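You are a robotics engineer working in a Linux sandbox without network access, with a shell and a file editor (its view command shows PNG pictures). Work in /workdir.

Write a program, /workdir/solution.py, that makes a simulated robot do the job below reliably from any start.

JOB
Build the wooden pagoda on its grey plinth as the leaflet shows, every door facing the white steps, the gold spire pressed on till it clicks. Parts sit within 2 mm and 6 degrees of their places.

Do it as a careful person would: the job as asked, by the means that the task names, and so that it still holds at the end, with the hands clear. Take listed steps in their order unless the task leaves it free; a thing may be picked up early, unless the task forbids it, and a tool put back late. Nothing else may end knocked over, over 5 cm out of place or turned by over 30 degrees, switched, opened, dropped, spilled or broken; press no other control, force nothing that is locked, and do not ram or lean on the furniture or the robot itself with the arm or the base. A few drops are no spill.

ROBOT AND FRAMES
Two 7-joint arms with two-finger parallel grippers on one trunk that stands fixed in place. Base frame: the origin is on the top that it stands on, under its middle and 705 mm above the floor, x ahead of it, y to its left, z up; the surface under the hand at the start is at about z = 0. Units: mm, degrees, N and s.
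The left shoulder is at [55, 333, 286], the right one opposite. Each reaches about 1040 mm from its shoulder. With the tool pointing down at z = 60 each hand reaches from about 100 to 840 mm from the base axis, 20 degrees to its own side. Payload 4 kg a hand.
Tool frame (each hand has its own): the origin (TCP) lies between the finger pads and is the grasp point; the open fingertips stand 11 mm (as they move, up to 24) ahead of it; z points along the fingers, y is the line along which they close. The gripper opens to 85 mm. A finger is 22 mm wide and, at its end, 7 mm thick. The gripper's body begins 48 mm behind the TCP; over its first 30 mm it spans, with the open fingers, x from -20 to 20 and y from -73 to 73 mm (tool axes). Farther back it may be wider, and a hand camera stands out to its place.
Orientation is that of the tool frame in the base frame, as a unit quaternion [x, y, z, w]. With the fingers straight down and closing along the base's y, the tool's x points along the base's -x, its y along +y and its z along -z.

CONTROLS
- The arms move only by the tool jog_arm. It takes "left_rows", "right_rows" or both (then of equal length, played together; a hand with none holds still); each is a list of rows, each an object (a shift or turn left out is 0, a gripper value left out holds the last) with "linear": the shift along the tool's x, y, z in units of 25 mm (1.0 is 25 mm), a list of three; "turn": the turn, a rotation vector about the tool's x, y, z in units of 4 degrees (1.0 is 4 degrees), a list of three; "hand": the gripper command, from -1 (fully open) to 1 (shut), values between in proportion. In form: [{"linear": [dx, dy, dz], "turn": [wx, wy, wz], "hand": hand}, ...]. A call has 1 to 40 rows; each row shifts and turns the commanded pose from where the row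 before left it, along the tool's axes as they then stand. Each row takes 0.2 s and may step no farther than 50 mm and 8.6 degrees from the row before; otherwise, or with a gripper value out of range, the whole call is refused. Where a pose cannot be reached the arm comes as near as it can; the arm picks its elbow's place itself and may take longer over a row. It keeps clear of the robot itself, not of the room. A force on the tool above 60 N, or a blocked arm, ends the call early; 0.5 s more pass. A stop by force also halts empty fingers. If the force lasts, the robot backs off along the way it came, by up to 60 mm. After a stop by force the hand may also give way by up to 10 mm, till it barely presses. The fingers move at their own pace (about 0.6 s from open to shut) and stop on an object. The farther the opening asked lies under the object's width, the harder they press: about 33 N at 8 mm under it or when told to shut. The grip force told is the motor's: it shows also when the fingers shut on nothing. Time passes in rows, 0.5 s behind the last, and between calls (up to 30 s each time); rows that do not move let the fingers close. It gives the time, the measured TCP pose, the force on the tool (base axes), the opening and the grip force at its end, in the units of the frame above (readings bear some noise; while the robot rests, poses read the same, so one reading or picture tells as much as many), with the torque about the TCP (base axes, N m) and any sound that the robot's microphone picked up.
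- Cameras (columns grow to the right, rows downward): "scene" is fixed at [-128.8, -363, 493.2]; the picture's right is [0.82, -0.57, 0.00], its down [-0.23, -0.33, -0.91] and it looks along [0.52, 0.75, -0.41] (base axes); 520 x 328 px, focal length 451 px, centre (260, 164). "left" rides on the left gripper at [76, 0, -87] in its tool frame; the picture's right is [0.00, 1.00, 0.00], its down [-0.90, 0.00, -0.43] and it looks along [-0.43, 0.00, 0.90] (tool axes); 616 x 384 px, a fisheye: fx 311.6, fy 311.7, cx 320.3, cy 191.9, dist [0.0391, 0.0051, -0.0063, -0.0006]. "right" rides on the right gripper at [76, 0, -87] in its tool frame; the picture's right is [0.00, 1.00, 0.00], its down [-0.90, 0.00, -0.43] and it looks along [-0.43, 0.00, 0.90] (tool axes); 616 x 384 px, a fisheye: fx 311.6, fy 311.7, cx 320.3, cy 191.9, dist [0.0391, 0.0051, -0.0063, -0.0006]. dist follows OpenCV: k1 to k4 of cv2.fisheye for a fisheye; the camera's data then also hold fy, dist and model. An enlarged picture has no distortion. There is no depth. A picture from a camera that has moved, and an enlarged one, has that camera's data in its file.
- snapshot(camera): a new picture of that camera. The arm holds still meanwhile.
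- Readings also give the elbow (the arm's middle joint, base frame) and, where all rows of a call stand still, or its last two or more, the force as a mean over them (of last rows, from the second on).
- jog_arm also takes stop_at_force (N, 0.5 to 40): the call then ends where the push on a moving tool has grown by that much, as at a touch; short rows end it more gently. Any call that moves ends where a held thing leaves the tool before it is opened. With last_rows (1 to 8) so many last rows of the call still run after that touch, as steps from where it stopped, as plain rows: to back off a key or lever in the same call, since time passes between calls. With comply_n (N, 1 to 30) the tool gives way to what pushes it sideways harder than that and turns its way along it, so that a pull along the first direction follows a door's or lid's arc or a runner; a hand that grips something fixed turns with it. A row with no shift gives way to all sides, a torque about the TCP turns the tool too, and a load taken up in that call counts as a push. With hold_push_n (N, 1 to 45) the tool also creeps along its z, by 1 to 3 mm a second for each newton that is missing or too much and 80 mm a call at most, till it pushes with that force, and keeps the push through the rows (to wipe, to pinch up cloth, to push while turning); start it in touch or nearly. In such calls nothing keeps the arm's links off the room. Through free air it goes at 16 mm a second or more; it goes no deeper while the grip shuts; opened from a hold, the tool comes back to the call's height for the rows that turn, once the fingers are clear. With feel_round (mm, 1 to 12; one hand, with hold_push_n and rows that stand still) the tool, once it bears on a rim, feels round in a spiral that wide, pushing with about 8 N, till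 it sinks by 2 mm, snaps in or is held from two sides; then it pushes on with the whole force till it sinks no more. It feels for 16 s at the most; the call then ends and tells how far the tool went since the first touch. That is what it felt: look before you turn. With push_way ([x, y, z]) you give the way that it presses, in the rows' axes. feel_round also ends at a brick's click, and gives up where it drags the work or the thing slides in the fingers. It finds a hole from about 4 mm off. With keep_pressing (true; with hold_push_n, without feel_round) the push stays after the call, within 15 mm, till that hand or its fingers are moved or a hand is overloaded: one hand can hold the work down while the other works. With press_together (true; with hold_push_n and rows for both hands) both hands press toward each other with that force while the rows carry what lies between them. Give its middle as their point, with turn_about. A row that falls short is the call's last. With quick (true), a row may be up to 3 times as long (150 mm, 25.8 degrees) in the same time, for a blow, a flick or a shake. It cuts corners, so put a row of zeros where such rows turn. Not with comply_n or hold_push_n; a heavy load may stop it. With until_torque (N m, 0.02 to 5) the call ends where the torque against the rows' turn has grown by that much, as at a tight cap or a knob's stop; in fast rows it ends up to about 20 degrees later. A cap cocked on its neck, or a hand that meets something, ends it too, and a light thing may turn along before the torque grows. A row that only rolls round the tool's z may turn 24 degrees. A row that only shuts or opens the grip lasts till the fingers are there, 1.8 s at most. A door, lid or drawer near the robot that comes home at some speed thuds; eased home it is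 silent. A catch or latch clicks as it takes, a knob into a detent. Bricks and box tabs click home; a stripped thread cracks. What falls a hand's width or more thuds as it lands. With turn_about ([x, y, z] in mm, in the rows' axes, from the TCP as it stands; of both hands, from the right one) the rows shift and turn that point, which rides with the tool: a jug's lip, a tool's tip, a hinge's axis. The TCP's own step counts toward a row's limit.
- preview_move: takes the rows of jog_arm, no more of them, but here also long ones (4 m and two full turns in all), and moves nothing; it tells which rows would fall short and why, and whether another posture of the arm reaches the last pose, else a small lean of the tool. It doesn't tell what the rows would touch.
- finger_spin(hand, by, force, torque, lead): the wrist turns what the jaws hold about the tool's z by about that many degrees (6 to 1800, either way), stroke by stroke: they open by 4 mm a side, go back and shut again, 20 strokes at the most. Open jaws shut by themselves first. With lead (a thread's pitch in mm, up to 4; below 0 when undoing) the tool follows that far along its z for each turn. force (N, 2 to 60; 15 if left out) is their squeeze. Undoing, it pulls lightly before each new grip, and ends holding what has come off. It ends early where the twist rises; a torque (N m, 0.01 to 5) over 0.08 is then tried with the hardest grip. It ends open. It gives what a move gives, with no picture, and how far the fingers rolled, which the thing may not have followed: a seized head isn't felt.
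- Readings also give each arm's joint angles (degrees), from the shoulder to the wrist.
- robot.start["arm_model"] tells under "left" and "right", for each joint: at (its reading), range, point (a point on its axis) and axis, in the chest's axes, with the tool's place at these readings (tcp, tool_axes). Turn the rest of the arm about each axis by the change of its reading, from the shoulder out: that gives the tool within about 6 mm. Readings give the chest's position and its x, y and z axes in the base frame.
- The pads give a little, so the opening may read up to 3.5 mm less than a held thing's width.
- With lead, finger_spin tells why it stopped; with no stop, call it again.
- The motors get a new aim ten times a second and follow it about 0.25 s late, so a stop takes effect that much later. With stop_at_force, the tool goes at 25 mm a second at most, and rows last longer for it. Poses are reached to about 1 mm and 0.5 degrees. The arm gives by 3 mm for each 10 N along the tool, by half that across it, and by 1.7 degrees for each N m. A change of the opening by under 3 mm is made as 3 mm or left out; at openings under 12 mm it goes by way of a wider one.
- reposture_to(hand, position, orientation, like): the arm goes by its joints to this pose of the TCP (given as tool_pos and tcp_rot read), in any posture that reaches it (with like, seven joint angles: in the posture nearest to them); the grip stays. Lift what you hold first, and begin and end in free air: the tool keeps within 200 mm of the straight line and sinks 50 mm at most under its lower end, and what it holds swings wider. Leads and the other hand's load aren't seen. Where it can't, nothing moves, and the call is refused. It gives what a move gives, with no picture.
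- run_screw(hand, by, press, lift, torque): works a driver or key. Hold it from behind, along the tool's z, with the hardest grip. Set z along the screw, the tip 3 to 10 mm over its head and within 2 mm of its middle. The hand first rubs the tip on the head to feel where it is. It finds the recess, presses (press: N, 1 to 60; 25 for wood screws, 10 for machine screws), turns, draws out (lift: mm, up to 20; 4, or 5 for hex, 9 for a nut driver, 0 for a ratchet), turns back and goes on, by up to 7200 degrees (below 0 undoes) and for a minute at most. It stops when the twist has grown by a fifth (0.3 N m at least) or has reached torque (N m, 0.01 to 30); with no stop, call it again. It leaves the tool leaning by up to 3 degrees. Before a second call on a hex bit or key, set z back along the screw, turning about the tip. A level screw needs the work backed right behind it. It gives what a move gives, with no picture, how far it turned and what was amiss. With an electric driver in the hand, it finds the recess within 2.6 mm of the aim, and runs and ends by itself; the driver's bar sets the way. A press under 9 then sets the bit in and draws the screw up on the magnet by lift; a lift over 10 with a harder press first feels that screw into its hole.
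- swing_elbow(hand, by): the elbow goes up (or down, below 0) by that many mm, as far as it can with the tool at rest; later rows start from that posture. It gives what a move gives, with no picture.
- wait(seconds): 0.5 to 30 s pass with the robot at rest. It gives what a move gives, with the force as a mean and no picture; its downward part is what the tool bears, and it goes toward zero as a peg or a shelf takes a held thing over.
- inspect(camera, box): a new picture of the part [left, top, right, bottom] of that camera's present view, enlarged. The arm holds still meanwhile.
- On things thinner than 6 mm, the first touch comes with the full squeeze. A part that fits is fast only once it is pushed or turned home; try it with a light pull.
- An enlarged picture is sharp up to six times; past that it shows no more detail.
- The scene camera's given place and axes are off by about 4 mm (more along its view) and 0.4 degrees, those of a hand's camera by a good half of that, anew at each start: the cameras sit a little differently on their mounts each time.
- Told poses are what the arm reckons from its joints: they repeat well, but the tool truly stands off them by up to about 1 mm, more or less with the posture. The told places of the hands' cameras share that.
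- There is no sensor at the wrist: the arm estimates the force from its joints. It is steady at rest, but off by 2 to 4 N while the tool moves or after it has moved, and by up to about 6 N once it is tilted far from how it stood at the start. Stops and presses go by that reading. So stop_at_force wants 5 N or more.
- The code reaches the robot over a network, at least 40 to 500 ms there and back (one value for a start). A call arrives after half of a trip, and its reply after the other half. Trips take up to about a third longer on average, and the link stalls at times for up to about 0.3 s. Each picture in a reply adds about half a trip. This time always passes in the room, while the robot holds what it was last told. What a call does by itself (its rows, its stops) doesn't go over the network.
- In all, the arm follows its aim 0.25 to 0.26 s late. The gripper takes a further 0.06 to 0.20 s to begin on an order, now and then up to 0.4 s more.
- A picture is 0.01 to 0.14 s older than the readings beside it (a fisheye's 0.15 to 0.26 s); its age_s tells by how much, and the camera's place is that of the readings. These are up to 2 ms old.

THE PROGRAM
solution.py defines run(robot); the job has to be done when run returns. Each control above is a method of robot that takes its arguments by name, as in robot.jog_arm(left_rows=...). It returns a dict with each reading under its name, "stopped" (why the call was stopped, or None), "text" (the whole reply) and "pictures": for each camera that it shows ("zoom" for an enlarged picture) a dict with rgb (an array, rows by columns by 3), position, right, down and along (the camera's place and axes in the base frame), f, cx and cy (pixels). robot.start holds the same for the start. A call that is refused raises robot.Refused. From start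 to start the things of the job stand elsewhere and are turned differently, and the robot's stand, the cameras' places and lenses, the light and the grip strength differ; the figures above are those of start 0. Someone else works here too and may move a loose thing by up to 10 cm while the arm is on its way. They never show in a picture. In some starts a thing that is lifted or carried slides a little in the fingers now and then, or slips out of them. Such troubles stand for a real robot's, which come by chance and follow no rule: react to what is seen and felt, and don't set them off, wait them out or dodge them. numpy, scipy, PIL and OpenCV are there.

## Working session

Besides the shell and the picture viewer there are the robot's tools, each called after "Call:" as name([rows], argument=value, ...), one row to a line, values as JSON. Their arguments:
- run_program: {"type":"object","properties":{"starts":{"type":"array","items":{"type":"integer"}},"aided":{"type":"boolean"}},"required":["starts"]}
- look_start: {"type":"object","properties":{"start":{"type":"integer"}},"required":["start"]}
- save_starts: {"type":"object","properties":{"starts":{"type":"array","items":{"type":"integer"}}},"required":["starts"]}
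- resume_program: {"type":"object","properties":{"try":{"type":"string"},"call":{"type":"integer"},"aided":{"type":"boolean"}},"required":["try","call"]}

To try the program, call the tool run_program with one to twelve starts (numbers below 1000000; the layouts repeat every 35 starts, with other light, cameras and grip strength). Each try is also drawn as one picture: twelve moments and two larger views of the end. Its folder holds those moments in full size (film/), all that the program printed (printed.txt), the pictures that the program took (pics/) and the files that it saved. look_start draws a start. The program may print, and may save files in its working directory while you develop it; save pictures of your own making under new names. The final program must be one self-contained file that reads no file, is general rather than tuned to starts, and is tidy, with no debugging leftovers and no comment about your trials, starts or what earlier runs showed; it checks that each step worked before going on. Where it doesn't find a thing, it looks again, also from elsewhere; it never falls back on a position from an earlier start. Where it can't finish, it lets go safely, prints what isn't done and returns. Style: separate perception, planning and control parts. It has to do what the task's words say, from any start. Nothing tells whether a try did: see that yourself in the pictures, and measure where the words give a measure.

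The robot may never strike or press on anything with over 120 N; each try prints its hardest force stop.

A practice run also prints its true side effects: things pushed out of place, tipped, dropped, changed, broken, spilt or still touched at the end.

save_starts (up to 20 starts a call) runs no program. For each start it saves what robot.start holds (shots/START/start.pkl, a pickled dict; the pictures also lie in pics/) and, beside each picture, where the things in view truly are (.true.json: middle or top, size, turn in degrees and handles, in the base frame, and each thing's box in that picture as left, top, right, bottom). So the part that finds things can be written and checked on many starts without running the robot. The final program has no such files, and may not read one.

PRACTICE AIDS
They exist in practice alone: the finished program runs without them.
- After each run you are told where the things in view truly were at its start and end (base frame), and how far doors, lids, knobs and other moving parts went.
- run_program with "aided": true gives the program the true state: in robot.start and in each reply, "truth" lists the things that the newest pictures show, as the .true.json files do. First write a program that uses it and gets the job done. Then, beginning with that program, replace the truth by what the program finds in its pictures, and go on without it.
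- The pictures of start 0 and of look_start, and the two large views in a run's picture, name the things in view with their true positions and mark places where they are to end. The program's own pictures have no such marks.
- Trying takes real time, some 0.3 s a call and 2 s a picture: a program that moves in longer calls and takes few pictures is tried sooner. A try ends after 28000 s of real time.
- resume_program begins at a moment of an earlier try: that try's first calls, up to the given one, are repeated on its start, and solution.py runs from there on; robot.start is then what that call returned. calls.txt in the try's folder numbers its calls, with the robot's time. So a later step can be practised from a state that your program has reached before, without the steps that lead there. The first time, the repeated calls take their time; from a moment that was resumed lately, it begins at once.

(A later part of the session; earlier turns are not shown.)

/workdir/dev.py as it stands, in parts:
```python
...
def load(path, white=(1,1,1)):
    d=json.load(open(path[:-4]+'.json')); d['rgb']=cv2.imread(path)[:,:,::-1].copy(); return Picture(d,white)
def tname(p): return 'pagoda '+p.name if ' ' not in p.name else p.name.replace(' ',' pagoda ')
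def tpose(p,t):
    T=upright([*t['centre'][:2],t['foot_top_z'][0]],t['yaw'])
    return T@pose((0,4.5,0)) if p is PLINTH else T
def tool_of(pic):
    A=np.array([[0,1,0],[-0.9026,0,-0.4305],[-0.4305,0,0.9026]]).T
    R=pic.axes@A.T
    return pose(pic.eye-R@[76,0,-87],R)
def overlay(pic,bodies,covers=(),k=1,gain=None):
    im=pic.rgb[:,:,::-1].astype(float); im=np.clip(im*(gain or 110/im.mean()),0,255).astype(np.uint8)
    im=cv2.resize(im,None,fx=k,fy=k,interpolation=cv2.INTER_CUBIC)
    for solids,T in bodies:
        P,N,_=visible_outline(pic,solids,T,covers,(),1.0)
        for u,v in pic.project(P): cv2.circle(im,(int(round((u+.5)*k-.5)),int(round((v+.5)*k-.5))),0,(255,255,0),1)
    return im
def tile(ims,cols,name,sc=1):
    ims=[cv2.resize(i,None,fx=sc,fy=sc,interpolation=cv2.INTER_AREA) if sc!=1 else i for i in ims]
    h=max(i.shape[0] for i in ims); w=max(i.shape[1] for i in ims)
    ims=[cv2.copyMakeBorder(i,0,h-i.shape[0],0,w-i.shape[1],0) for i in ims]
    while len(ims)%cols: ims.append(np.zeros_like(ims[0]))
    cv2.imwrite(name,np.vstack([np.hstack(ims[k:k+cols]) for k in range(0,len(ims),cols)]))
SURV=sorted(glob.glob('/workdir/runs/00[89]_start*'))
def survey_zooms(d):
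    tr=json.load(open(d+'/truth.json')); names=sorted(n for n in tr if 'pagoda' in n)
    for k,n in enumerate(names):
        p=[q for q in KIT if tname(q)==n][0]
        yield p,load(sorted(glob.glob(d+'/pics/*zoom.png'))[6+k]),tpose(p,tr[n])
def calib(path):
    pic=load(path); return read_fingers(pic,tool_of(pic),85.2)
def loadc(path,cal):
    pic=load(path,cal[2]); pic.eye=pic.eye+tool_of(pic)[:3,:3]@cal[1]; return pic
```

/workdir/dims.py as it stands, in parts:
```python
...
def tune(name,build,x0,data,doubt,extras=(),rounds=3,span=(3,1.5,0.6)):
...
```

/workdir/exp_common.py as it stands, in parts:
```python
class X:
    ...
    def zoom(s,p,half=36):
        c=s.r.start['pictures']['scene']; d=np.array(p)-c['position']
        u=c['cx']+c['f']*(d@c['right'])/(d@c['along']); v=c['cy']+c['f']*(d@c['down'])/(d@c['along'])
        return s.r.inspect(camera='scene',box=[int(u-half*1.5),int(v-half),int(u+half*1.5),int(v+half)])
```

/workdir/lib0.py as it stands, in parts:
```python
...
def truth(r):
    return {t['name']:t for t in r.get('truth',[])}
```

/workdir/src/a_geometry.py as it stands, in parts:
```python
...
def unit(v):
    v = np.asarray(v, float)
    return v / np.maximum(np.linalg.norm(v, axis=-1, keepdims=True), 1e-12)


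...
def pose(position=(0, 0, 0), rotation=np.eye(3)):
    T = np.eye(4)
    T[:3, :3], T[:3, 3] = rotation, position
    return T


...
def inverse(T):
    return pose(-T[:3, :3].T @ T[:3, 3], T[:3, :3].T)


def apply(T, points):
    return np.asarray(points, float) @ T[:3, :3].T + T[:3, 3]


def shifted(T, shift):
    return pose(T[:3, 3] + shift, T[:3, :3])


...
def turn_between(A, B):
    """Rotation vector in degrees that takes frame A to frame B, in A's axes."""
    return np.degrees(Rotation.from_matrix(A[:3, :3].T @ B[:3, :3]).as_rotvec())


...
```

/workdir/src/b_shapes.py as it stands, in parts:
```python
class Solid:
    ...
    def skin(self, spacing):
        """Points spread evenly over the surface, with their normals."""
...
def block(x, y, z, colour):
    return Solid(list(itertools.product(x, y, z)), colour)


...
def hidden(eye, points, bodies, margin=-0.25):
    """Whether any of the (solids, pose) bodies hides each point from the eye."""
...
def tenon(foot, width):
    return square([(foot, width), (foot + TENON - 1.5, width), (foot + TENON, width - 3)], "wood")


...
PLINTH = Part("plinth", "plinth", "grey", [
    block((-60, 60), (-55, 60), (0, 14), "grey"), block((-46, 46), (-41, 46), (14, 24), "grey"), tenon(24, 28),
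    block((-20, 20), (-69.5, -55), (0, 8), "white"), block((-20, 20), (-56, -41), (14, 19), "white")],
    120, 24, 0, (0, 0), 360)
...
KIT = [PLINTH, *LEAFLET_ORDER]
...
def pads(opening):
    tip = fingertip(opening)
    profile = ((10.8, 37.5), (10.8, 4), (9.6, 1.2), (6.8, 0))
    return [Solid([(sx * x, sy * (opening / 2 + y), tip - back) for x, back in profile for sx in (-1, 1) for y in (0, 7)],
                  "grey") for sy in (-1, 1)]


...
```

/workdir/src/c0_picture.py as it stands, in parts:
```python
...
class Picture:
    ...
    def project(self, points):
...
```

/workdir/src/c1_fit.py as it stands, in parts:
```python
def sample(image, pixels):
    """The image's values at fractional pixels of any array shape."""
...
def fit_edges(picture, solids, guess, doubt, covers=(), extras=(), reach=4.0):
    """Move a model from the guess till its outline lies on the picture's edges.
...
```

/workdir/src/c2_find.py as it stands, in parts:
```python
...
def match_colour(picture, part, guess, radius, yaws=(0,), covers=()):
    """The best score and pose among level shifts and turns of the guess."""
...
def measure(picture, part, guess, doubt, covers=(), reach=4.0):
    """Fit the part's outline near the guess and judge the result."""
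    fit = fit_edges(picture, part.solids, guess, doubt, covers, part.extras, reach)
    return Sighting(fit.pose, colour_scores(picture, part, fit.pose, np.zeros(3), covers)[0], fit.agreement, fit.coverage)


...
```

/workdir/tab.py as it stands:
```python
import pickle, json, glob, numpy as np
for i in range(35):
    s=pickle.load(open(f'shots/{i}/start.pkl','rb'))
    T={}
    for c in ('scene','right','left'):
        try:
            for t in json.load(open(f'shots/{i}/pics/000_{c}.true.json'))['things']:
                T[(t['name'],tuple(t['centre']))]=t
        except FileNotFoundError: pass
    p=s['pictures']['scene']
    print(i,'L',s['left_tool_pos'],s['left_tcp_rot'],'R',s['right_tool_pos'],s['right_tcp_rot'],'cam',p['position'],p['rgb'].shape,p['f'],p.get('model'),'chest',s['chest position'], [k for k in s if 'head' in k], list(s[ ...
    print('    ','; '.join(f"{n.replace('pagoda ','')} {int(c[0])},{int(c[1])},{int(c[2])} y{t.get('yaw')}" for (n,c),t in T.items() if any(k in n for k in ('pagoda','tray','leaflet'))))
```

```bash
cd /workdir && python tab.py | head -50; cat m2.py; ls runs/009_start18/pics | head -40; cat shots/0/pics/*right*.true.json | head -c 3500
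```

```text
0 L [206.8, 780.9, 271.2] [-0.001, 1.0, -0.001, 0.0] R [376.1, 1.1, 290.4] [0.0, 1.0, -0.001, 0.0] cam [-128.8 -363.   493.2] (328, 520, 3) 450.6 None chest [-0.1, 0.1, 285.8] [] ['scene', 'right', 'left']
     plinth 318,366,17 y-15.0; large storey 179,549,28 y2.0; large roof 235,683,24 y-72.0; medium storey 182,201,28 y-166.0; medium roof 286,172,24 y-87.0; small storey 191,118,28 y-98.0; small roof 279,560,24 y-70.0; spire 146,639,26 y-78.0; wooden play tray 217,613,7 y-78.0
1 L [483.4, 248.4, 272.9] [0.0, 1.0, 0.001, 0.0] R [444.4, -117.4, 304.8] [0.0, 1.0, 0.0, 0.0] cam [-103.7   -0.   798.8] (328, 520, 3) 195.2 None chest [0.0, -0.1, 285.7] ['head pan, tilt'] ['scene', 'right', 'left']
     plinth 310,-35,17 y61.0; large storey 213,199,28 y-14.0; large roof 304,313,24 y-88.0; medium storey 260,-227,28 y-172.0; medium roof 360,-267,24 y-93.0; small storey 260,-311,28 y-104.0; small roof 312,182,24 y-86.0; spire 206,295,26 y-94.0; leaflet 602,-125,133 y-87.0; wooden play tray 267,250,7 y-94.0
2 L [62.1, 676.7, 334.8] [0.0, 1.0, 0.0, 0.0] R [451.7, 84.5, 282.7] [0.0, 1.0, 0.0, 0.0] cam [-466.6  996.6  565.6] (328, 520, 3) 450.6 None chest [0.0, -0.1, 285.9] [] ['scene', 'right', 'left']
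     plinth 203,488,17 y-162.0; large storey 190,712,28 y-14.0; large roof 280,826,24 y-88.0; medium storey 199,337,28 y-176.0; medium roof 296,290,24 y-97.0; small storey 193,253,28 y-108.0; small roof 289,695,24 y-86.0; spire 182,808,26 y-94.0
3 L [207.4, 781.5, 244.1] [0.0, 1.0, 0.0, 0.0] R [374.8, 35.6, 300.5] [0.0, 1.0, 0.0, 0.0] cam [-983.5 -503.3  774.2] (328, 520, 3) 450.6 None chest [-0.0, -0.0, 285.8] [] ['scene', 'right', 'left']
     plinth 226,309,17 y-66.0; large storey 227,585,28 y-17.0; large roof 324,693,24 y-91.0; medium storey 237,165,28 y-172.0; medium roof 337,125,24 y-93.0; small storey 237,81,28 y-104.0; small roof 325,562,24 y-89.0; spire 226,681,26 y-97.0; wooden play tray 284,633,7 y-97.0; wooden play tray 293,125,7 y-90.0
4 L [206.1, 781.0, 244.7] [0.0, 1.0, 0.0, 0.0] R [451.4, 86.6, 298.1] [0.001, 1.0, 0.0, -0.001] cam [-603.1 -303.9  528.7] (328, 520, 3) 450.6 None chest [-0.1, -0.1, 285.8] [] ['scene', 'right', 'left']
     plinth 376,478,17 y0.0; large storey 243,655,28 y-10.0; large roof 325,775,24 y-84.0; medium storey 240,271,28 y-156.0; medium roof 347,261,24 y-77.0; small storey 264,190,28 y-88.0; small roof 343,645,24 y-82.0; spire 229,750,26 y-90.0; wooden play tray 293,710,7 y-90.0
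5 L [209.2, 781.9, 279.0] [0.001, 1.0, 0.0, 0.0] R [376.2, 6.7, 297.6] [0.0, 1.0, 0.0, 0.0] cam [  50.9  126.8 1007.3] (328, 520, 3) 450.6 None chest [-0.1, -0.1, 285.9] [] ['scene', 'right', 'left']
     plinth 236,397,17 y123.0; large storey 246,588,28 y-8.0; large roof 325,710,24 y-82.0; medium storey 235,221,28 y-168.0; medium roof 338,189,24 y-89.0; small storey 242,137,28 y-100.0; small roof 346,581,24 y-80.0; spire 230,683,26 y-88.0
6 L [474.7, 264.1, 330.9] [0.0, 1.0, 0.001, 0.0] R [430.1, -162.9, 290.1] [0.0, 1.0, 0.0, 0.001] cam [  56.2 -786.7  320.4] (328, 520, 3) 429.6 None chest [-0.1, 0.1, 285.9] [] ['scene', 'right', 'left']
     plinth 323,-86,17 y89.0; large storey 229,195,28 y-15.0; large roof 321,308,24 y-89.0; medium storey 253,-230,28 y-174.0; medium roof 351,-274,24 y-95.0; small storey 249,-314,28 y-106.0; small roof 328,177,24 y-87.0; spire 223,291,26 y-95.0; leaflet 603,-118,133 y-84.0; wooden play tray 307,-272,7 y-92.0
7 L [425.2, 174.7, 282.1] [0.0, 1.0, 0.0, 0.0] R [430.8, -161.5, 327.9] [0.001, 1.0, 0.0, 0.0] cam [  78.1 -769.8  413.8] (328, 520, 3) 438.5 None chest [0.1, -0.1, 285.9] [] ['scene', 'right', 'left']
     plinth 354,-53,17 y-100.0; large storey 198,206,28 y-29.0; large roof 315,292,24 y-103.0; medium storey 270,-204,28 y-169.0; medium roof 372,-238,24 y-90.0; small storey 275,-288,28 y-101.0; small roof 289,164,24 y-101.0; spire 216,300,26 y-109.0; leaflet 554,-134,133 y-92.0; wooden play tray 263,242,7 y-109.0; wooden play tray 328,-240,7 y-87.0
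8 L [420.4, 186.7, 290.7] [0.0, 1.0, 0.0, 0.001] R [444.9, -115.8, 288.4] [0.0, 1.0, 0.0, -0.001] cam [  42.1 -755.8  375.2] (328, 520, 3) 420.9 None chest [-0.1, -0.1, 286.0] [] ['scene', 'right', 'left']
     plinth 328,-70,17 y63.0; large storey 246,188,28 y-12.0; large roof 332,306,24 y-86.0; medium storey 267,-227,28 y-171.0; medium roof 367,-266,24 y-92.0; small storey 268,-311,28 y-103.0; small roof 346,175,24 y-84.0; spire 235,284,26 y-92.0; leaflet 596,-121,133 y-92.0; wooden play tray 298,242,7 y-92.0; wooden play tray 323,-267,7 y-89.0
9 L [416.1, 523.0, 330.2] [0.001, 1.0, 0.0, 0.0] R [374.7, 29.2, 337.6] [0.0, 1.0, 0.0, 0.0] cam [ -19.9 -367.5  484.4] (328, 520, 3) 450.6 None chest [0.0, -0.2, 285.7] [] ['scene', 'right', 'left']
     plinth 306,367,17 y-180.0; large storey 232,561,28 y-1.0; large roof 294,692,24 y-75.0; medium storey 279,229,28 y-171.0; medium roof 379,191,24 y-92.0; small storey 280,145,28 y-103.0; small roof 332,567,24 y-73.0; spire 203,652,26 y-81.0; leaflet 557,322,133 y-92.0
10 L [366.0, 86.7, 351.2] [0.0, 1.0, 0.0, 0.0] R [457.3, -293.4, 340.3] [0.0, 1.0, 0.0, 0.0] cam [-52.9  20.8 981.8] (328, 520, 3) 375.1 None chest [0.0, -0.1, 286.0] [] ['scene', 'right', 'left']
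     plinth 232,-82,17 y107.0; large storey 182,113,28 y-9.0; large roof 261,235,24 y-83.0; medium storey 226,-236,28 y-173.0; medium roof 325,-279,24 y-94.0; small storey 224,-320,28 y-105.0; small roof 282,105,24 y-81.0; spire 166,207,26 y-89.0; leaflet 513,-134,133 y-93.0; wooden play tray 281,-277,7 y-91.0
11 L [515.0, 325.2, 276.9] [0.001, 1.0, 0.0, 0.001] R [446.1, -110.9, 321.4] [0.0, 1.0, 0.0, 0.0] cam [  25.2 -758.7  423. ] (328, 520, 3) 450.6 None chest [-0.0, -0.0, 285.9] [] ['scene', 'right', 'left']
     plinth 239,-34,17 y170.0; large storey 247,173,28 y-6.0; large roof 320,299,24 y-80.0; medium storey 248,-187,28 y-174.0; medium roof 347,-230,24 y-95.0; small storey 245,-271,28 y-106.0; small roof 347,170,24 y-78.0; spire 226,267,26 y-86.0; leaflet 543,-129,133 y-90.0; wooden play tray 292,231,7 y-86.0
12 L [410.0, 206.7, 314.7] [-0.001, 1.0, -0.001, 0.0] R [421.3, -184.1, 311.7] [0.0, 1.0, 0.0, 0.0] cam [ -765.9 -1219.2  1523. ] (328, 520, 3) 450.6 None chest [0.1, 0.2, 285.9] [] ['scene', 'right', 'left']
     plinth 345,-52,17 y-142.0; large storey 206,191,28 y-12.0; large roof 293,308,24 y-86.0; medium storey 273,-212,28 y-175.0; medium roof 371,-257,24 y-96.0; small storey 269,-296,28 y-107.0; small roof 306,177,24 y-84.0; spire 196,286,26 y-92.0; leaflet 578,-67,133 y-90.0; wooden play tray 327,-255,7 y-93.0; wooden play tray 258,244,7 y-92.0
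13 L [491.9, 230.6, 251.7] [0.0, 1.0, -0.001, 0.0] R [432.4, -158.7, 272.8] [0.001, 1.0, 0.0, 0.002] cam [-1529.8 -1841.2   964.4] (328, 520, 3) 450.6 None chest [-0.0, 0.1, 285.7] [] ['scene', 'right', 'left']
     plinth 284,-40,17 y-33.0; large storey 243,155,28 y-10.0; large roof 325,275,24 y-84.0; medium storey 253,-231,28 y-164.0; medium roof 357,-258,24 y-85.0; small storey 264,-315,28 y-96.0; small roof 343,145,24 y-82.0; spire 229,250,26 y-90.0; leaflet 605,-132,133 y-91.0; wooden play tray 314,-264,7 y-82.0; wooden play tray 293,210,7 y-90.0
14 L [168.0, 662.9, 348.1] [0.0, 1.0, 0.0, -0.001] R [375.5, 24.1, 283.1] [0.001, 1.0, 0.0, 0.0] cam [-115.1 -325.6 1093. ] (328, 520, 3) 450.6 None chest [-0.0, -0.1, 285.9] [] ['scene', 'right', 'left']
     plinth 238,381,17 y-24.0; large storey 228,594,28 y-1.0; large roof 289,726,24 y-75.0; medium storey 231,226,28 y-170.0; medium roof 332,189,24 y-91.0; small storey 234,142,28 y-102.0; small roof 328,601,24 y-73.0; spire 198,686,26 y-81.0
15 L [64.6, 801.4, 302.3] [0.0, 1.0, 0.0, 0.0] R [371.9, 60.2, 311.5] [0.0, 1.0, 0.002, 0.001] cam [ -25.7 -329.5  468.8] (328, 520, 3) 450.6 None chest [0.1, -0.0, 285.8] [] ['scene', 'right', 'left']
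     plinth 327,437,17 y31.0; large storey 196,703,28 y-22.0; large roof 300,804,24 y-96.0; medium storey 243,281,28 y-173.0; medium roof 342,238,24 y-94.0; small storey 241,197,28 y-105.0; small roof 292,673,24 y-94.0; spire 201,799,26 y-102.0
16 L [206.9, 781.4, 291.4] [0.0, 1.0, 0.0, 0.0] R [452.0, 86.1, 296.3] [0.0, 1.0, 0.001, 0.001] cam [  16.  -355.8  453.9] (328, 520, 3) 450.6 None chest [0.0, -0.2, 285.8] [] ['scene', 'right', 'left']
     plinth 236,410,17 y151.0; large storey 238,602,28 y3.0; large roof 291,737,24 y-71.0; medium storey 281,247,28 y-171.0; medium roof 382,210,24 y-92.0; small storey 284,163,28 y-103.0; small roof 338,615,24 y-69.0; spire 203,692,26 y-77.0; wooden play tray 275,667,7 y-77.0; wooden play tray 338,209,7 y-89.0
17 L [462.2, 285.2, 315.3] [0.001, 1.0, 0.0, 0.001] R [438.5, -137.5, 329.6] [0.0, 1.0, 0.0, 0.0] cam [ -320.7 -1083.8  1221.4] (328, 520, 3) 450.6 None chest [0.0, -0.1, 285.8] [] ['scene', 'right', 'left']
     plinth 231,-75,17 y-122.0; large storey 235,190,28 y-2.0; large roof 299,321,24 y-76.0; medium storey 266,-234,28 y-173.0; medium roof 366,-276,24 y-94.0; small storey 265,-318,28 y-105.0; small roof 336,195,24 y-74.0; spire 208,282,26 y-82.0; leaflet 573,-127,133 y-95.0; wooden play tray 277,252,7 y-82.0
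18 L [64.8, 801.3, 283.8] [-0.001, 1.0, -0.001, 0.0] R [375.4, 31.0, 323.0] [0.0, 1.0, 0.0, 0.001] cam [-434.2  -99.4  503.9] (328, 520, 3) 412.2 None chest [-0.0, -0.1, 285.8] [] ['scene', 'right', 'left']
     plinth 274,445,17 y-114.0; large storey 191,655,28 y-3.0; large roof 258,784,24 y-77.0; medium storey 181,288,28 y-168.0; medium roof 283,255,24 y-89.0; small storey 187,204,28 y-100.0; small roof 292,657,24 y-75.0; spire 166,748,26 y-83.0
19 L [480.2, 254.0, 254.9] [0.0, 1.0, 0.0, 0.0] R [509.3, -189.2, 252.0] [0.0, 1.0, 0.0, 0.0] cam [  34.8 -119.4  994.7] (328, 520, 3) 360.3 None chest [-0.0, -0.1, 285.9] [] ['scene', 'right', 'left']
     plinth 250,-57,17 y135.0; large storey 227,204,28 y-18.0; large roof 325,311,24 y-92.0; medium storey 244,-234,28 y-168.0; medium roof 346,-267,24 y-89.0; small storey 249,-317,28 y-100.0; small roof 325,180,24 y-90.0; spire 226,300,26 y-98.0; leaflet 583,-111,133 y-86.0
20 L [206.6, 781.4, 294.8] [0.0, 1.0, 0.0, 0.0] R [371.9, 54.5, 253.6] [0.0, 1.0, 0.0, 0.0] cam [-102.4 -288.3  434.7] (328, 520, 3) 450.6 None chest [0.1, -0.1, 285.8] [] ['scene', 'right', 'left']
     plinth 322,366,17 y-92.0; large storey 245,643,28 y-12.0; large roof 330,761,24 y-86.0; medium storey 242,224,28 y-171.0; medium roof 342,185,24 y-92.0; small storey 243,140,28 y-103.0; small roof 345,631,24 y-84.0; spire 234,739,26 y-92.0
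21 L [209.5, 781.0, 266.6] [0.002, 1.0, -0.001, -0.001] R [376.1, 2.0, 341.2] [0.0, 1.0, 0.001, 0.0] cam [-206.4 -703.3  603. ] (328, 520, 3) 450.6 None chest [-0.1, 0.0, 285.8] [] ['scene', 'right', 'left']
     plinth 238,427,17 y60.0; large storey 240,662,28 y-4.0; large roof 309,790,24 y-78.0; medium storey 234,265,28 y-169.0; medium roof 336,230,24 y-90.0; small storey 238,181,28 y-101.0; small roof 341,663,24 y-76.0; spire 216,755,26 y-84.0; wooden play tray 284,722,7 y-84.0
22 L [485.2, 572.6, 256.5] [0.001, 1.0, 0.0, -0.001] R [451.1, 87.3, 280.2] [0.0, 1.0, 0.0, 0.0] cam [ -877.4 -1255.4   772. ] (328, 520, 3) 450.6 None chest [0.1, -0.2, 285.7] [] ['scene', 'right', 'left']
     plinth 295,491,17 y-137.0; large storey 191,683,28 y-5.0; large roof 263,810,24 y-79.0; medium storey 192,335,28 y-174.0; medium roof 290,291,24 y-95.0; small storey 188,251,28 y-106.0; small roof 292,682,24 y-77.0; spire 169,777,26 y-85.0; leaflet 537,426,133 y-89.0
23 L [480.4, 254.1, 284.4] [0.0, 1.0, 0.0, 0.0] R [436.7, -145.5, 305.4] [0.001, 1.0, 0.0, 0.002] cam [ 179.6 -780.3  425.9] (328, 520, 3) 406.2 None chest [-0.1, 0.0, 285.6] [] ['scene', 'right', 'left']
     plinth 301,-68,17 y-50.0; large storey 233,163,28 y-12.0; large roof 320,279,24 y-86.0; medium storey 251,-232,28 y-171.0; medium roof 352,-271,24 y-92.0; small storey 252,-316,28 y-103.0; small roof 332,148,24 y-84.0; spire 223,258,26 y-92.0; leaflet 589,-90,133 y-89.0; wooden play tray 285,215,7 y-92.0
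24 L [352.3, 548.1, 354.5] [-0.002, 1.0, 0.0, 0.0] R [375.9, 14.0, 353.1] [-0.001, 1.0, 0.0, -0.001] cam [ -97.   374.8 1311.2] (328, 520, 3) 450.6 None chest [0.0, -0.1, 285.7] [] ['scene', 'right', 'left']
     plinth 265,252,17 y-24.0; large storey 190,496,28 y-27.0; large roof 304,586,24 y-101.0; medium storey 233,68,28 y-158.0; medium roof 340,53,24 y-79.0; small storey 253,-14,28 y-90.0; small roof 282,457,24 y-99.0; spire 205,591,26 y-107.0; wooden play tray 297,42,7 y-76.0; wooden play tray 254,533,7 y-107.0
import sys, cv2, numpy as np
out=sys.argv[1]; cols=int(sys.argv[2]); sc=float(sys.argv[3])
ims=[]
for f in sys.argv[4:]:
    im=cv2.imread(f); im=cv2.resize(im,None,fx=sc,fy=sc,interpolation=cv2.INTER_AREA if sc<1 else cv2.INTER_CUBIC)
    cv2.putText(im,f.split('/')[-1][:-4],(3,14),0,0.45,(0,255,255),1); ims.append(im)
h=max(i.shape[0] for i in ims); w=max(i.shape[1] for i in ims)
ims=[cv2.copyMakeBorder(i,0,h-i.shape[0],0,w-i.shape[1],0) for i in ims]
while len(ims)%cols: ims.append(np.zeros_like(ims[0]))
cv2.imwrite(out,np.vstack([np.hstack(ims[k:k+cols]) for k in range(0,len(ims),cols)]))
000_left.json
000_left.png
000_right.json
000_right.png
000_scene.json
000_scene.png
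004_left.json
004_left.png
005_zoom.json
005_zoom.png
006_zoom.json
006_zoom.png
007_zoom.json
007_zoom.png
008_right.json
008_right.png
009_zoom.json
009_zoom.png
010_zoom.json
010_zoom.png
011_zoom.json
011_zoom.png
012_zoom.json
012_zoom.png
014_zoom.json
014_zoom.png
015_zoom.json
015_zoom.png
016_zoom.json
016_zoom.png
017_zoom.json
017_zoom.png
018_zoom.json
018_zoom.png
019_zoom.json
019_zoom.png
020_zoom.json
020_zoom.png
{"time_s": 0.0, "things": [{"name": "pagoda plinth", "centre": [318.0, 366.0, 17.0], "size": [120.0, 129.0, 34.0], "yaw": -15.0, "tilt": 0, "foot_top_z": [0.0, 34.0], "box": [524, 26, 625, 147]}, {"name": "large pagoda storey", "centre": [179.0, 549.0, 28.0], "size": [56.0, 56.0, 44.0], "yaw": 2.0, "tilt": 0, "foot_top_z": [6.0, 50.0], "box": [627, -10, 672, 55]}, {"name": "large pagoda roof", "centre": [235.0, 683.0, 24.0], "size": [100.0, 100.0, 36.0], "yaw": -72.0, "tilt": 0, "foot_top_z": [6.0, 42.0], "box": [658, 43, 683, 108]}, {"name": "medium pagoda storey", "centre": [182.0, 201.0, 28.0], "size": [48.0, 48.0, 44.0], "yaw": -166.0, "tilt": 0, "foot_top_z": [6.0, 50.0], "box": [460, -70, 530, 1]}, {"name": "medium pagoda roof", "centre": [286.0, 172.0, 24.0], "size": [86.0, 86.0, 36.0], "yaw": -87.0, "tilt": 0, "foot_top_z": [6.0, 42.0], "box": [422, 3, 509, 90]}, {"name": "small pagoda storey", "centre": [191.0, 118.0, 28.0], "size": [40.0, 40.0, 44.0], "yaw": -98.0, "tilt": 0, "foot_top_z": [6.0, 50.0], "box": [398, -66, 460, -12]}, {"name": "small pagoda roof", "centre": [279.0, 560.0, 24.0], "size": [72.0, 72.0, 36.0], "yaw": -70.0, "tilt": 0, "foot_top_z": [6.0, 42.0], "box": [627, 47, 672, 119]}, {"name": "pagoda spire", "centre": [146.0, 639.0, 26.0], "size": [20.0, 20.0, 40.0], "yaw": -78.0, "tilt": 0, "foot_top_z": [6.0, 46.0]},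 {"name": "yellow stacking ring", "centre": [450.0, -25.0, 61.0], "size": [84.0, 84.0, 18.0], "yaw": -90.0, "tilt": 0, "foot_top_z": [52.0, 70.0], "box": [261, 153, 336, 224]}, {"name": "orange stacking ring", "centre": [450.0, -25.0, 43.0], "size": [96.0, 96.0, 18.0], "yaw": -90.0, "tilt": 0, "foot_top_z": [34.0, 52.0], "box": [258, 144, 340, 204]}, {"name": "red stacking ring", "centre": [450.0, -25.0, 25.0], "size": [108.0, 108.0, 18.0], "yaw": -90.0, "tilt": 0, "foot_top_z": [16.0, 34.0], "box": [256, 134, 344, 202]}, {"name": "ring stacker", "centre": [450.0, -25.0, 72.0], "size": [120.0, 120.0, 143.0], "yaw": -90.0, "tilt": 0, "foot_top_z": [0.0, 143.0], "box": [253, 126, 348, 233]}, {"name": "green stacking ring", "centre": [315.0, -15.0, 9.0], "size": [72.0, 72.0, 18.0], "yaw": -90.0, "tilt": 0, "foot_top_z": [0.0, 18.0], "box": [275, 33, 338, 95]}, {"name": "shape sorter lid", "centre": [413.0, -215.0, 89.0], "moves": "turns", "axis": [0.0, 1.0, 0.0], "pivot": [492.0, -215.0, 86.0], "now": -0.0, "shut_open": [0.0, 115.0], "box": [61, 82, 202, 234]}, {"name": "wooden play tray", "centre": [217.0, 613.0, 7.0], "size": [270.0, 200.0, 14.0], "yaw": -78.0, "tilt": 0, "foot_top_z": [0.0, 14.0], "box": [585, -39, 686, 132]}, {"name": "blue stacking ring", "centre": [235.0, -70.0, 9.0], "size": [60.0, 60.0, 18.0], "yaw": -90.0, "tilt": 0, "foot_top_z": [0.0, 18.0], "box": [228, -30, 285, 25]}]}Exception ignored on flushing sys.stdout:
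BrokenPipeError: [Errno 32] Broken pipe
```

View /workdir/runs/004_start1/pics/030_zoom.png

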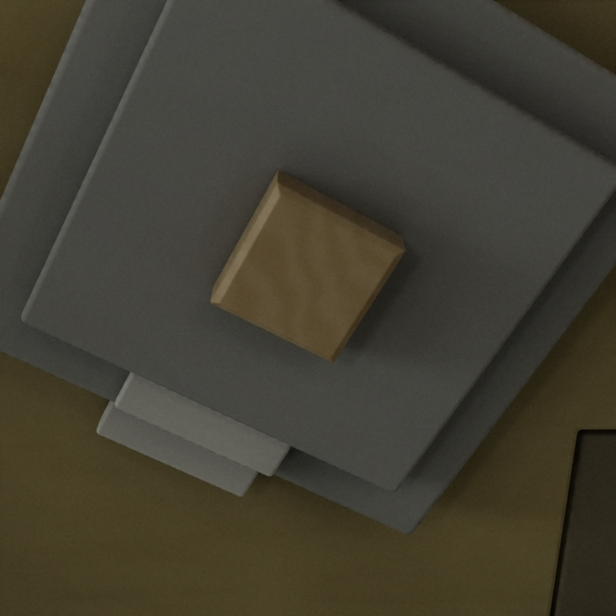

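```bash
cd /workdir && cat > p1.py <<'EOF'
exec(open('dev.py').read())
ims=[]
for d in SURV[:6]:
    z=sorted(glob.glob(d+'/pics/*zoom.png')); cal=[calib(z[2]),calib(z[5])]
    tr=json.load(open(d+'/truth.json')); names=sorted(n for n in tr if 'pagoda' in n)
    p=PLINTH; Tt=tpose(p,tr[tname(p)])
    pic=loadc(z[6+names.index(tname(p))],cal[0 if Tt[1,3]>0 else 1])
    ims.append(overlay(pic,[]))
tile(ims,3,'v/a.png',0.8)
EOF
python p1.py; cat dims.py
```

```text
exec(open('dev.py').read())
from scipy.optimize import minimize
def strength_map(pic,blur=1.2):
    im=contrast_image(pic.rgb,blur); return im
def score(pic,im,solids,T,extras=(),covers=()):
    P,N,_=visible_outline(pic,solids,T,covers,extras,1.0)
    px=pic.project(P); g=np.linalg.norm(sample(im,px+N)-sample(im,px-N),axis=1)
    return np.sqrt(g).mean()
def tune(name,build,x0,data,doubt,extras=(),rounds=3,span=(3,1.5,0.6)):
    x=dict(x0); ims=[strength_map(p) for p,_ in data]; Ts=[T for _,T in data]
    for r in range(rounds):
        S=build(**x); fits=[fit_edges(p,S,T,doubt,extras=extras,reach=5 if r==0 else 2) for (p,_),T in zip(data,Ts)]; Ts=[f.pose for f in fits]
        for k in x:
            c=x[k]+np.linspace(-span[r],span[r],13)
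            sc=[np.mean([score(p,im,S,T,extras) for (p,_),im,T in zip(data,ims,Ts)]) for S in (build(**{**x,k:v}) for v in c)]
            x[k]=round(float(c[np.argmax(sc)]),2)
    print(name,x,'agree',np.round([f.agreement for f in fits],2),'dz',np.round([T[2,3]-d[1][2,3] for T,d in zip(Ts,data)],1),flush=True)
    return x,Ts
if __name__=='__main__':
    D={}
    for d in SURV:
        for p,pic,T in survey_zooms(d): D.setdefault(p.name,[]).append((pic,T))
    db=[8,8,0.01,0,0,5]
    for p,t in zip(LEAFLET_ORDER[:6:2],(28,24,20)):
        tune(p.name,lambda w,h,t:[square([(0,w),(h,w)],'red'),tenon(h,t)],dict(t=t,w=p.width,h=34),D[p.name],db)
    for p,t in zip(LEAFLET_ORDER[1:6:2],(24,20,0)):
        tune(p.name,lambda w,e,c,h,t=0:[square([(0,w),(e,w),(h,c+2)],'g'),square([(h,c),(26,c)],'g')]+([tenon(26,t)] if t else PIN),dict(c=p.grip_width,w=p.width,e=4,h=16,**({'t':t} if t else {})),D[p.name],db,p.extras)
    tune('plinth',lambda w,u,h,t,s,s1,s2,y2:[square([(0,w),(h,w)],'g'),square([(h,u),(24,u)],'g'),tenon(24,t),block((-s,s),(-69,-60),(0,s1),'w'),block((-s,s),(-y2,-u/2),(h,s2),'w')],dict(w=120,u=96,h=14,t=28,s=18,s1=10,s2=20,y2=60),D['plinth'],db,rounds=4,span=(3,3,1.5,0.6))
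```

View /workdir/v/a.png

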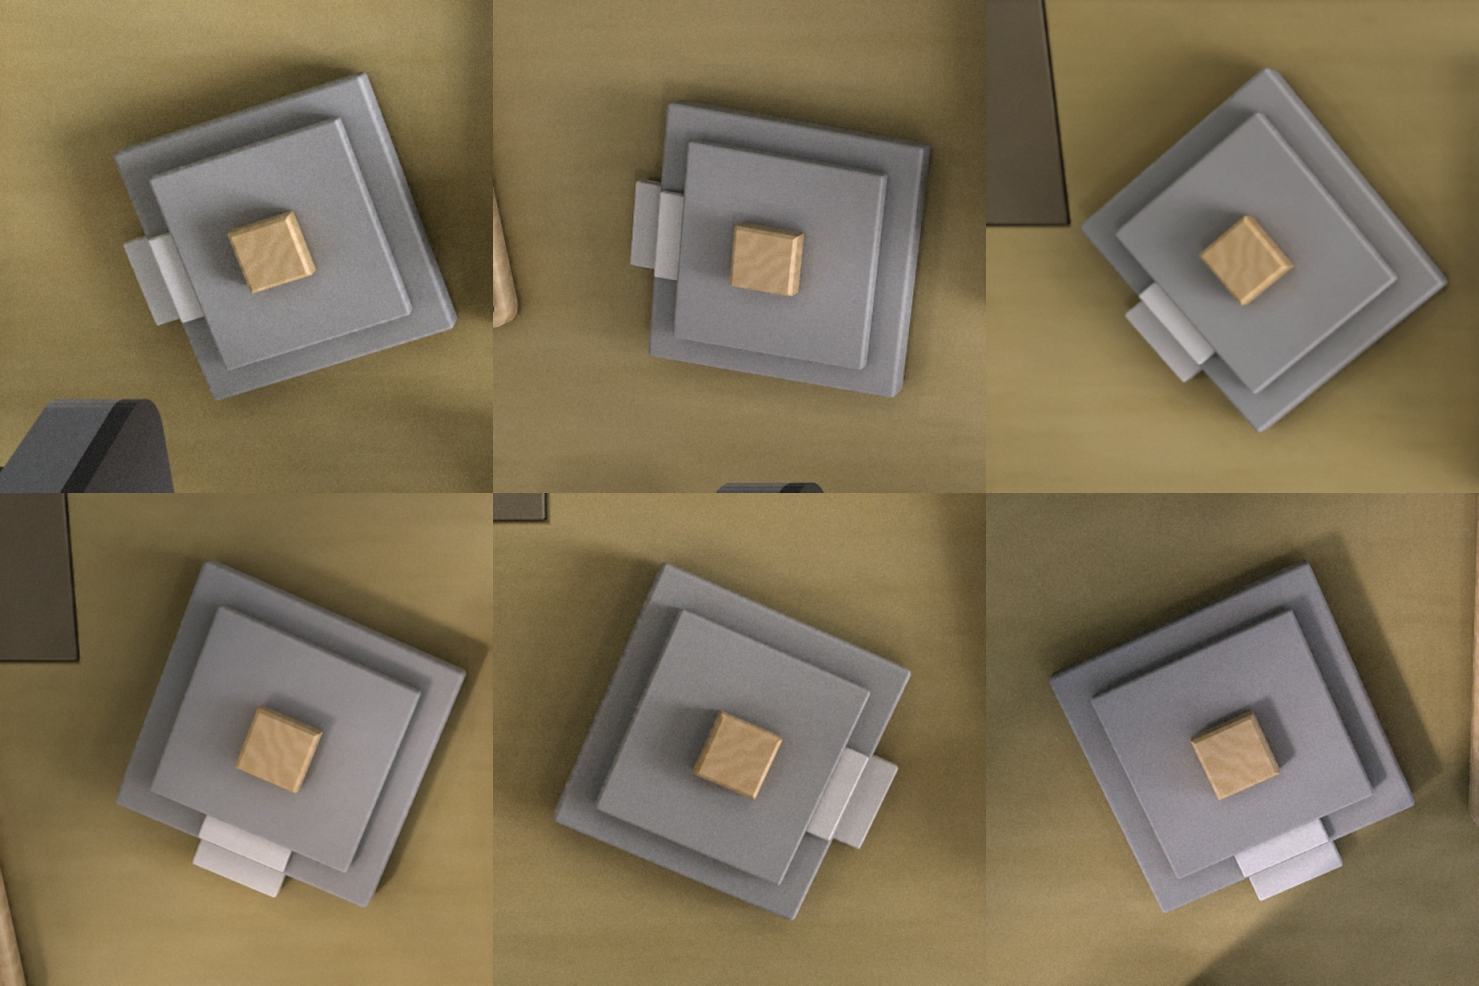

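```bash
cd /workdir && cat > p2.py <<'EOF'
exec(open('dims.py').read().split("if __name__")[0])
data=[]
for d in SURV:
    z=sorted(glob.glob(d+'/pics/*zoom.png')); cal=[calib(z[2]),calib(z[5])]
    tr=json.load(open(d+'/truth.json')); names=sorted(n for n in tr if 'pagoda' in n)
    p=PLINTH; Tt=tpose(p,tr[tname(p)])
    pic=loadc(z[6+names.index(tname(p))],cal[0 if Tt[1,3]>0 else 1])
    best=max((fit_edges(pic,[tenon(24,28)],shifted(Tt,(dx,dy,0)),[8,8,0.01,0,0,1],reach=5) for dx in (-6,0,6) for dy in (-6,0,6)),key=lambda f:f.agreement)
    print(d[-7:],best.agreement,apply(inverse(Tt),best.pose[:3,3]))
    data.append((pic,best.pose))
def build(a,f1,b1,h1,u,f2,b2,s,y1,s1,y2,s2,t):
    return [block((-a,a),(-f1,b1),(0,h1),'g'),block((-u,u),(-f2,b2),(h1,24),'g'),tenon(24,t),block((-s,s),(-y1,-f1+2),(0,s1),'w'),block((-s,s),(-y2,-f2+1),(h1,s2),'w')]
x,Ts=tune('plinth',build,dict(a=60,f1=55,b1=60,h1=14,u=46,f2=43,b2=46,s=20,y1=69,s1=8,y2=56,s2=19,t=28),data,[8,8,0.01,0,0,3],rounds=5,span=(4,3,2,1,0.5))
tile([overlay(p,[(build(**x),T)]) for (p,_),T in zip(data[:4],Ts)],2,'v/a.png',1)
EOF
python p2.py
```

```text
_start2 0.9806763285024155 [ 1.01  0.09 -0.  ]
start11 0.9420289855072463 [ 0.75  1.17 -0.  ]
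start12 0.9806763285024155 [-0.27 -0.05 -0.  ]
start18 1.0 [ 5.42 -0.78 -0.  ]
start24 0.9855072463768116 [-1.53 -1.29 -0.  ]
_start3 0.9903381642512077 [-1.59 -3.   -0.  ]
start31 0.8164251207729468 [-0.63 -0.39 -0.  ]
start33 1.0 [ 1.4  -1.12 -0.  ]
_start7 0.8454106280193237 [ 2.86  1.3  -0.  ]
plinth {'a': 59.75, 'f1': 53.99, 'b1': 59.92, 'h1': 14.41, 'u': 45.33, 'f2': 39.67, 'b2': 45.83, 's': 19.74, 'y1': 68.67, 's1': 7.33, 'y2': 52.25, 's2': 18.5, 't': 27.58} agree [0.88 0.82 0.93 0.86 0.87 0.72 0.66 0.89 0.77] dz [-0. -0. -0. -0. -0.  0. -0.  0.  0.]
```

View /workdir/v/a.png

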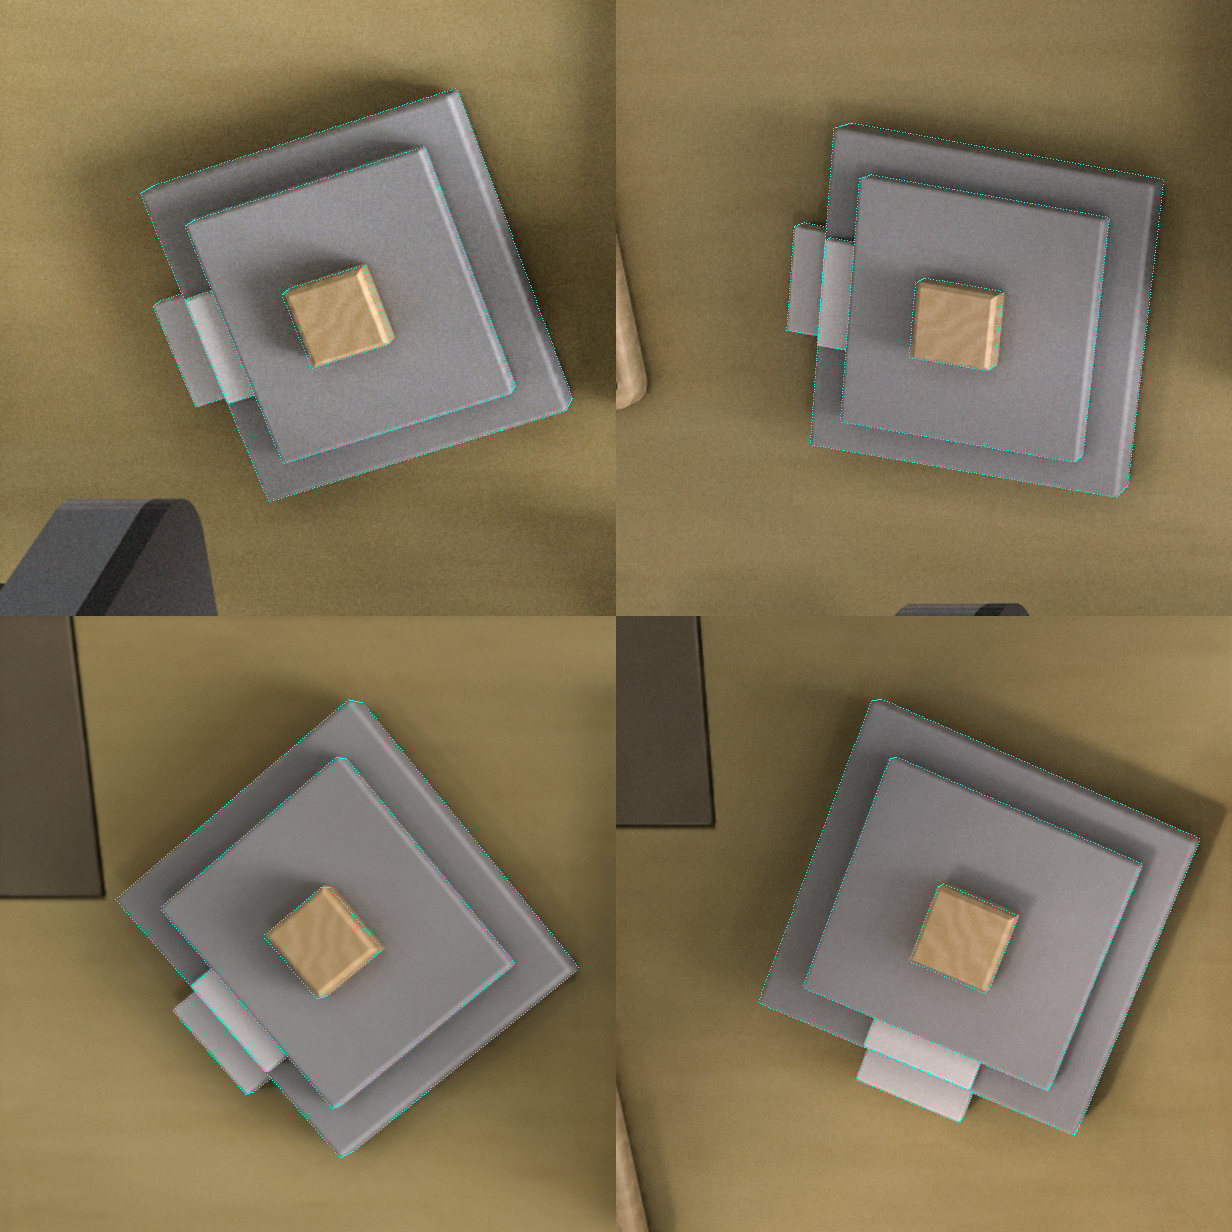

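```bash
cd /workdir && python - <<'EOF'
s=open('src/b_shapes.py').read()
s=s.replace('''block((-60, 60), (-55, 60), (0, 14), "grey"), block((-46, 46), (-41, 46), (14, 24), "grey"), tenon(24, 28),
    block((-20, 20), (-69.5, -55), (0, 8), "white"), block((-20, 20), (-56, -41), (14, 19), "white")],''','''block((-60, 60), (-54, 60), (0, 14), "grey"), block((-46, 46), (-40, 46), (14, 24), "grey"), tenon(24, 28),
    block((-20, 20), (-69, -54), (0, 7), "white"), block((-20, 20), (-53, -40), (14, 18), "white")],''')
open('src/b_shapes.py','w').write(s)
EOF
cat > p3.py <<'EOF'
exec(open('dev.py').read())
import matplotlib
EOF
python -c "import matplotlib" 2>&1 | tail -1
cat > p3.py <<'EOF'
exec(open('dev.py').read())
S={}
for d in SURV:
    z=sorted(glob.glob(d+'/pics/*zoom.png')); cal=[calib(z[2]),calib(z[5])]
    tr=json.load(open(d+'/truth.json')); names=sorted(n for n in tr if 'pagoda' in n)
    rows={0:[],1:[]}
    for p in KIT:
        Tt=tpose(p,tr[tname(p)]); a=0 if Tt[1,3]>0 else 1
        pic=loadc(z[6+names.index(tname(p))],cal[a])
        s,T=match_colour(pic,p,Tt,14); m=measure(pic,p,T,[8,8,.1,0,0,5])
        if m.agreement>0.6: rows[a].append((pic,apply(m.pose,p.middle),apply(Tt,p.middle)))
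        else: continue
        L=np.log(cv2.GaussianBlur(pic.rgb,(0,0),1.2)+2)
        for so in p.solids:
            P,N=so.skin(1.5); eye=apply(inverse(m.pose),pic.eye)
            ok=~hidden(eye,P+N*1.2,[(p.solids+p.extras,np.eye(4))],1.0)&(N[:,2]>0.5)
            if ok.sum()<5: continue
            v=np.median(sample(L,pic.project(apply(m.pose,P[ok]))),0)
            S.setdefault((p.kind,so.colour),[]).append((v[0]-v[1],v[1]-v[2],v[1]))
        ring=apply(m.pose,[(np.cos(a)*p.width*.8,np.sin(a)*p.width*.8,0) for a in np.linspace(0,6.28,30)])
        v=np.median(sample(L,pic.project(ring)),0); S.setdefault(('ground','table' if p is PLINTH else 'tray'),[]).append((v[0]-v[1],v[1]-v[2],v[1]))
    for a in (0,1):
        if len(rows[a])<3: continue
        pic=rows[a][0][0]; R=tool_of(pic)[:3,:3]
        rot,_=Rotation.align_vectors([unit(t-pic.eye) for _,m,t in rows[a]],[unit(m-pic.eye) for _,m,t in rows[a]])
        fp=load(z[2+3*a]); tool=tool_of(fp)
        f0=fit_edges(fp,pads(85.2),tool@pose(-cal[a][1]),[4,4,4,1,1,1],reach=1.5)
        print(d[-7:],a,len(rows[a]),'camera rot (tool axes)',R.T@np.degrees(rot.as_rotvec()),' pads say',-turn_between(tool,f0.pose),cal[a][1],round(f0.agreement,2))
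for k,v in S.items(): print(k,len(v),np.min(v,0),np.median(v,0),np.max(v,0))
EOF
python p3.py
```

```text
ModuleNotFoundError: No module named 'matplotlib'
_start2 0 8 camera rot (tool axes) [ 0.04  0.1  -0.06]  pads say [-0.03  0.23 -0.12] [-0.68 -0.79 -2.33] 0.93
start11 0 3 camera rot (tool axes) [0.12 0.1  0.03]  pads say [-0.05  0.52  0.01] [0.92 0.15 3.26] 0.99
start11 1 3 camera rot (tool axes) [ 0.15  0.17 -0.24]  pads say [0.14 0.06 0.06] [ 1.34  1.14 -4.32] 0.91
start12 0 4 camera rot (tool axes) [ 0.12 -0.    0.15]  pads say [0.01 0.14 0.1 ] [-1.67  0.26 -0.32] 0.99
start12 1 4 camera rot (tool axes) [ 0.01  0.03 -0.04]  pads say [ 0.05  0.16 -0.14] [-2.34  1.72  4.77] 0.96
start18 0 8 camera rot (tool axes) [0.37 0.26 0.21]  pads say [0.35 0.01 0.09] [ 0.31 -2.31 -4.87] 0.88
start24 0 7 camera rot (tool axes) [-0.03  0.19  0.34]  pads say [0.08 0.15 0.1 ] [ 3.83 -1.28 -4.22] 0.91
_start3 0 7 camera rot (tool axes) [ 0.04  0.3  -0.05]  pads say [-0.01  0.41 -0.04] [ 2.9  -1.13 -0.89] 0.96
start31 0 4 camera rot (tool axes) [0.08 0.22 0.19]  pads say [ 0.07  0.39 -0.13] [ 0.12 -0.19  2.82] 0.99
start31 1 4 camera rot (tool axes) [-0.03 -0.04  0.01]  pads say [ 0.14 -0.07 -0.16] [-0.39  1.06 -2.4 ] 0.93
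start33 0 7 camera rot (tool axes) [-0.04  0.21 -0.1 ]  pads say [-0.17  0.31 -0.1 ] [ 0.25 -0.82  3.99] 0.98
_start7 0 4 camera rot (tool axes) [0.17 0.44 0.03]  pads say [ 0.12  0.42 -0.11] [-0.32 -1.18  0.8 ] 0.96
_start7 1 4 camera rot (tool axes) [ 0.19 -0.06  0.16]  pads say [ 0.04 -0.22  0.17] [ 0.82 -1.48 -4.36] 0.94
('plinth', 'grey') 14 [ 0.01 -0.05  3.92] [0.03 0.01 4.29] [0.05 0.02 4.58]
('plinth', 'wood') 7 [0.17 0.23 4.13] [0.19 0.31 4.49] [0.2  0.32 4.69]
('plinth', 'white') 14 [ 0.02 -0.05  4.28] [0.04 0.01 4.56] [0.07 0.05 4.99]
('ground', 'table') 7 [0.11 0.31 3.81] [0.14 0.41 4.22] [0.16 0.44 4.48]
('storey', 'red') 27 [ 0.83 -0.03  2.97] [1.05 0.1  3.46] [1.28 0.17 3.8 ]
('storey', 'wood') 27 [0.14 0.19 4.23] [0.17 0.28 4.54] [0.2  0.32 4.69]
('ground', 'tray') 61 [0.14 0.07 3.38] [0.19 0.31 4.17] [0.53 0.41 4.51]
('roof', 'green') 25 [-0.81  0.6   3.91] [-0.73  0.68  4.22] [-0.68  0.79  4.52]
('roof', 'gold') 25 [0.22 0.81 3.99] [0.28 0.94 4.26] [0.31 1.12 4.51]
('roof', 'wood') 32 [0.14 0.26 4.16] [0.19 0.32 4.4 ] [0.25 0.64 4.75]
('spire', 'gold') 18 [0.25 0.75 3.9 ] [0.28 0.98 4.11] [0.32 1.18 4.35]
```

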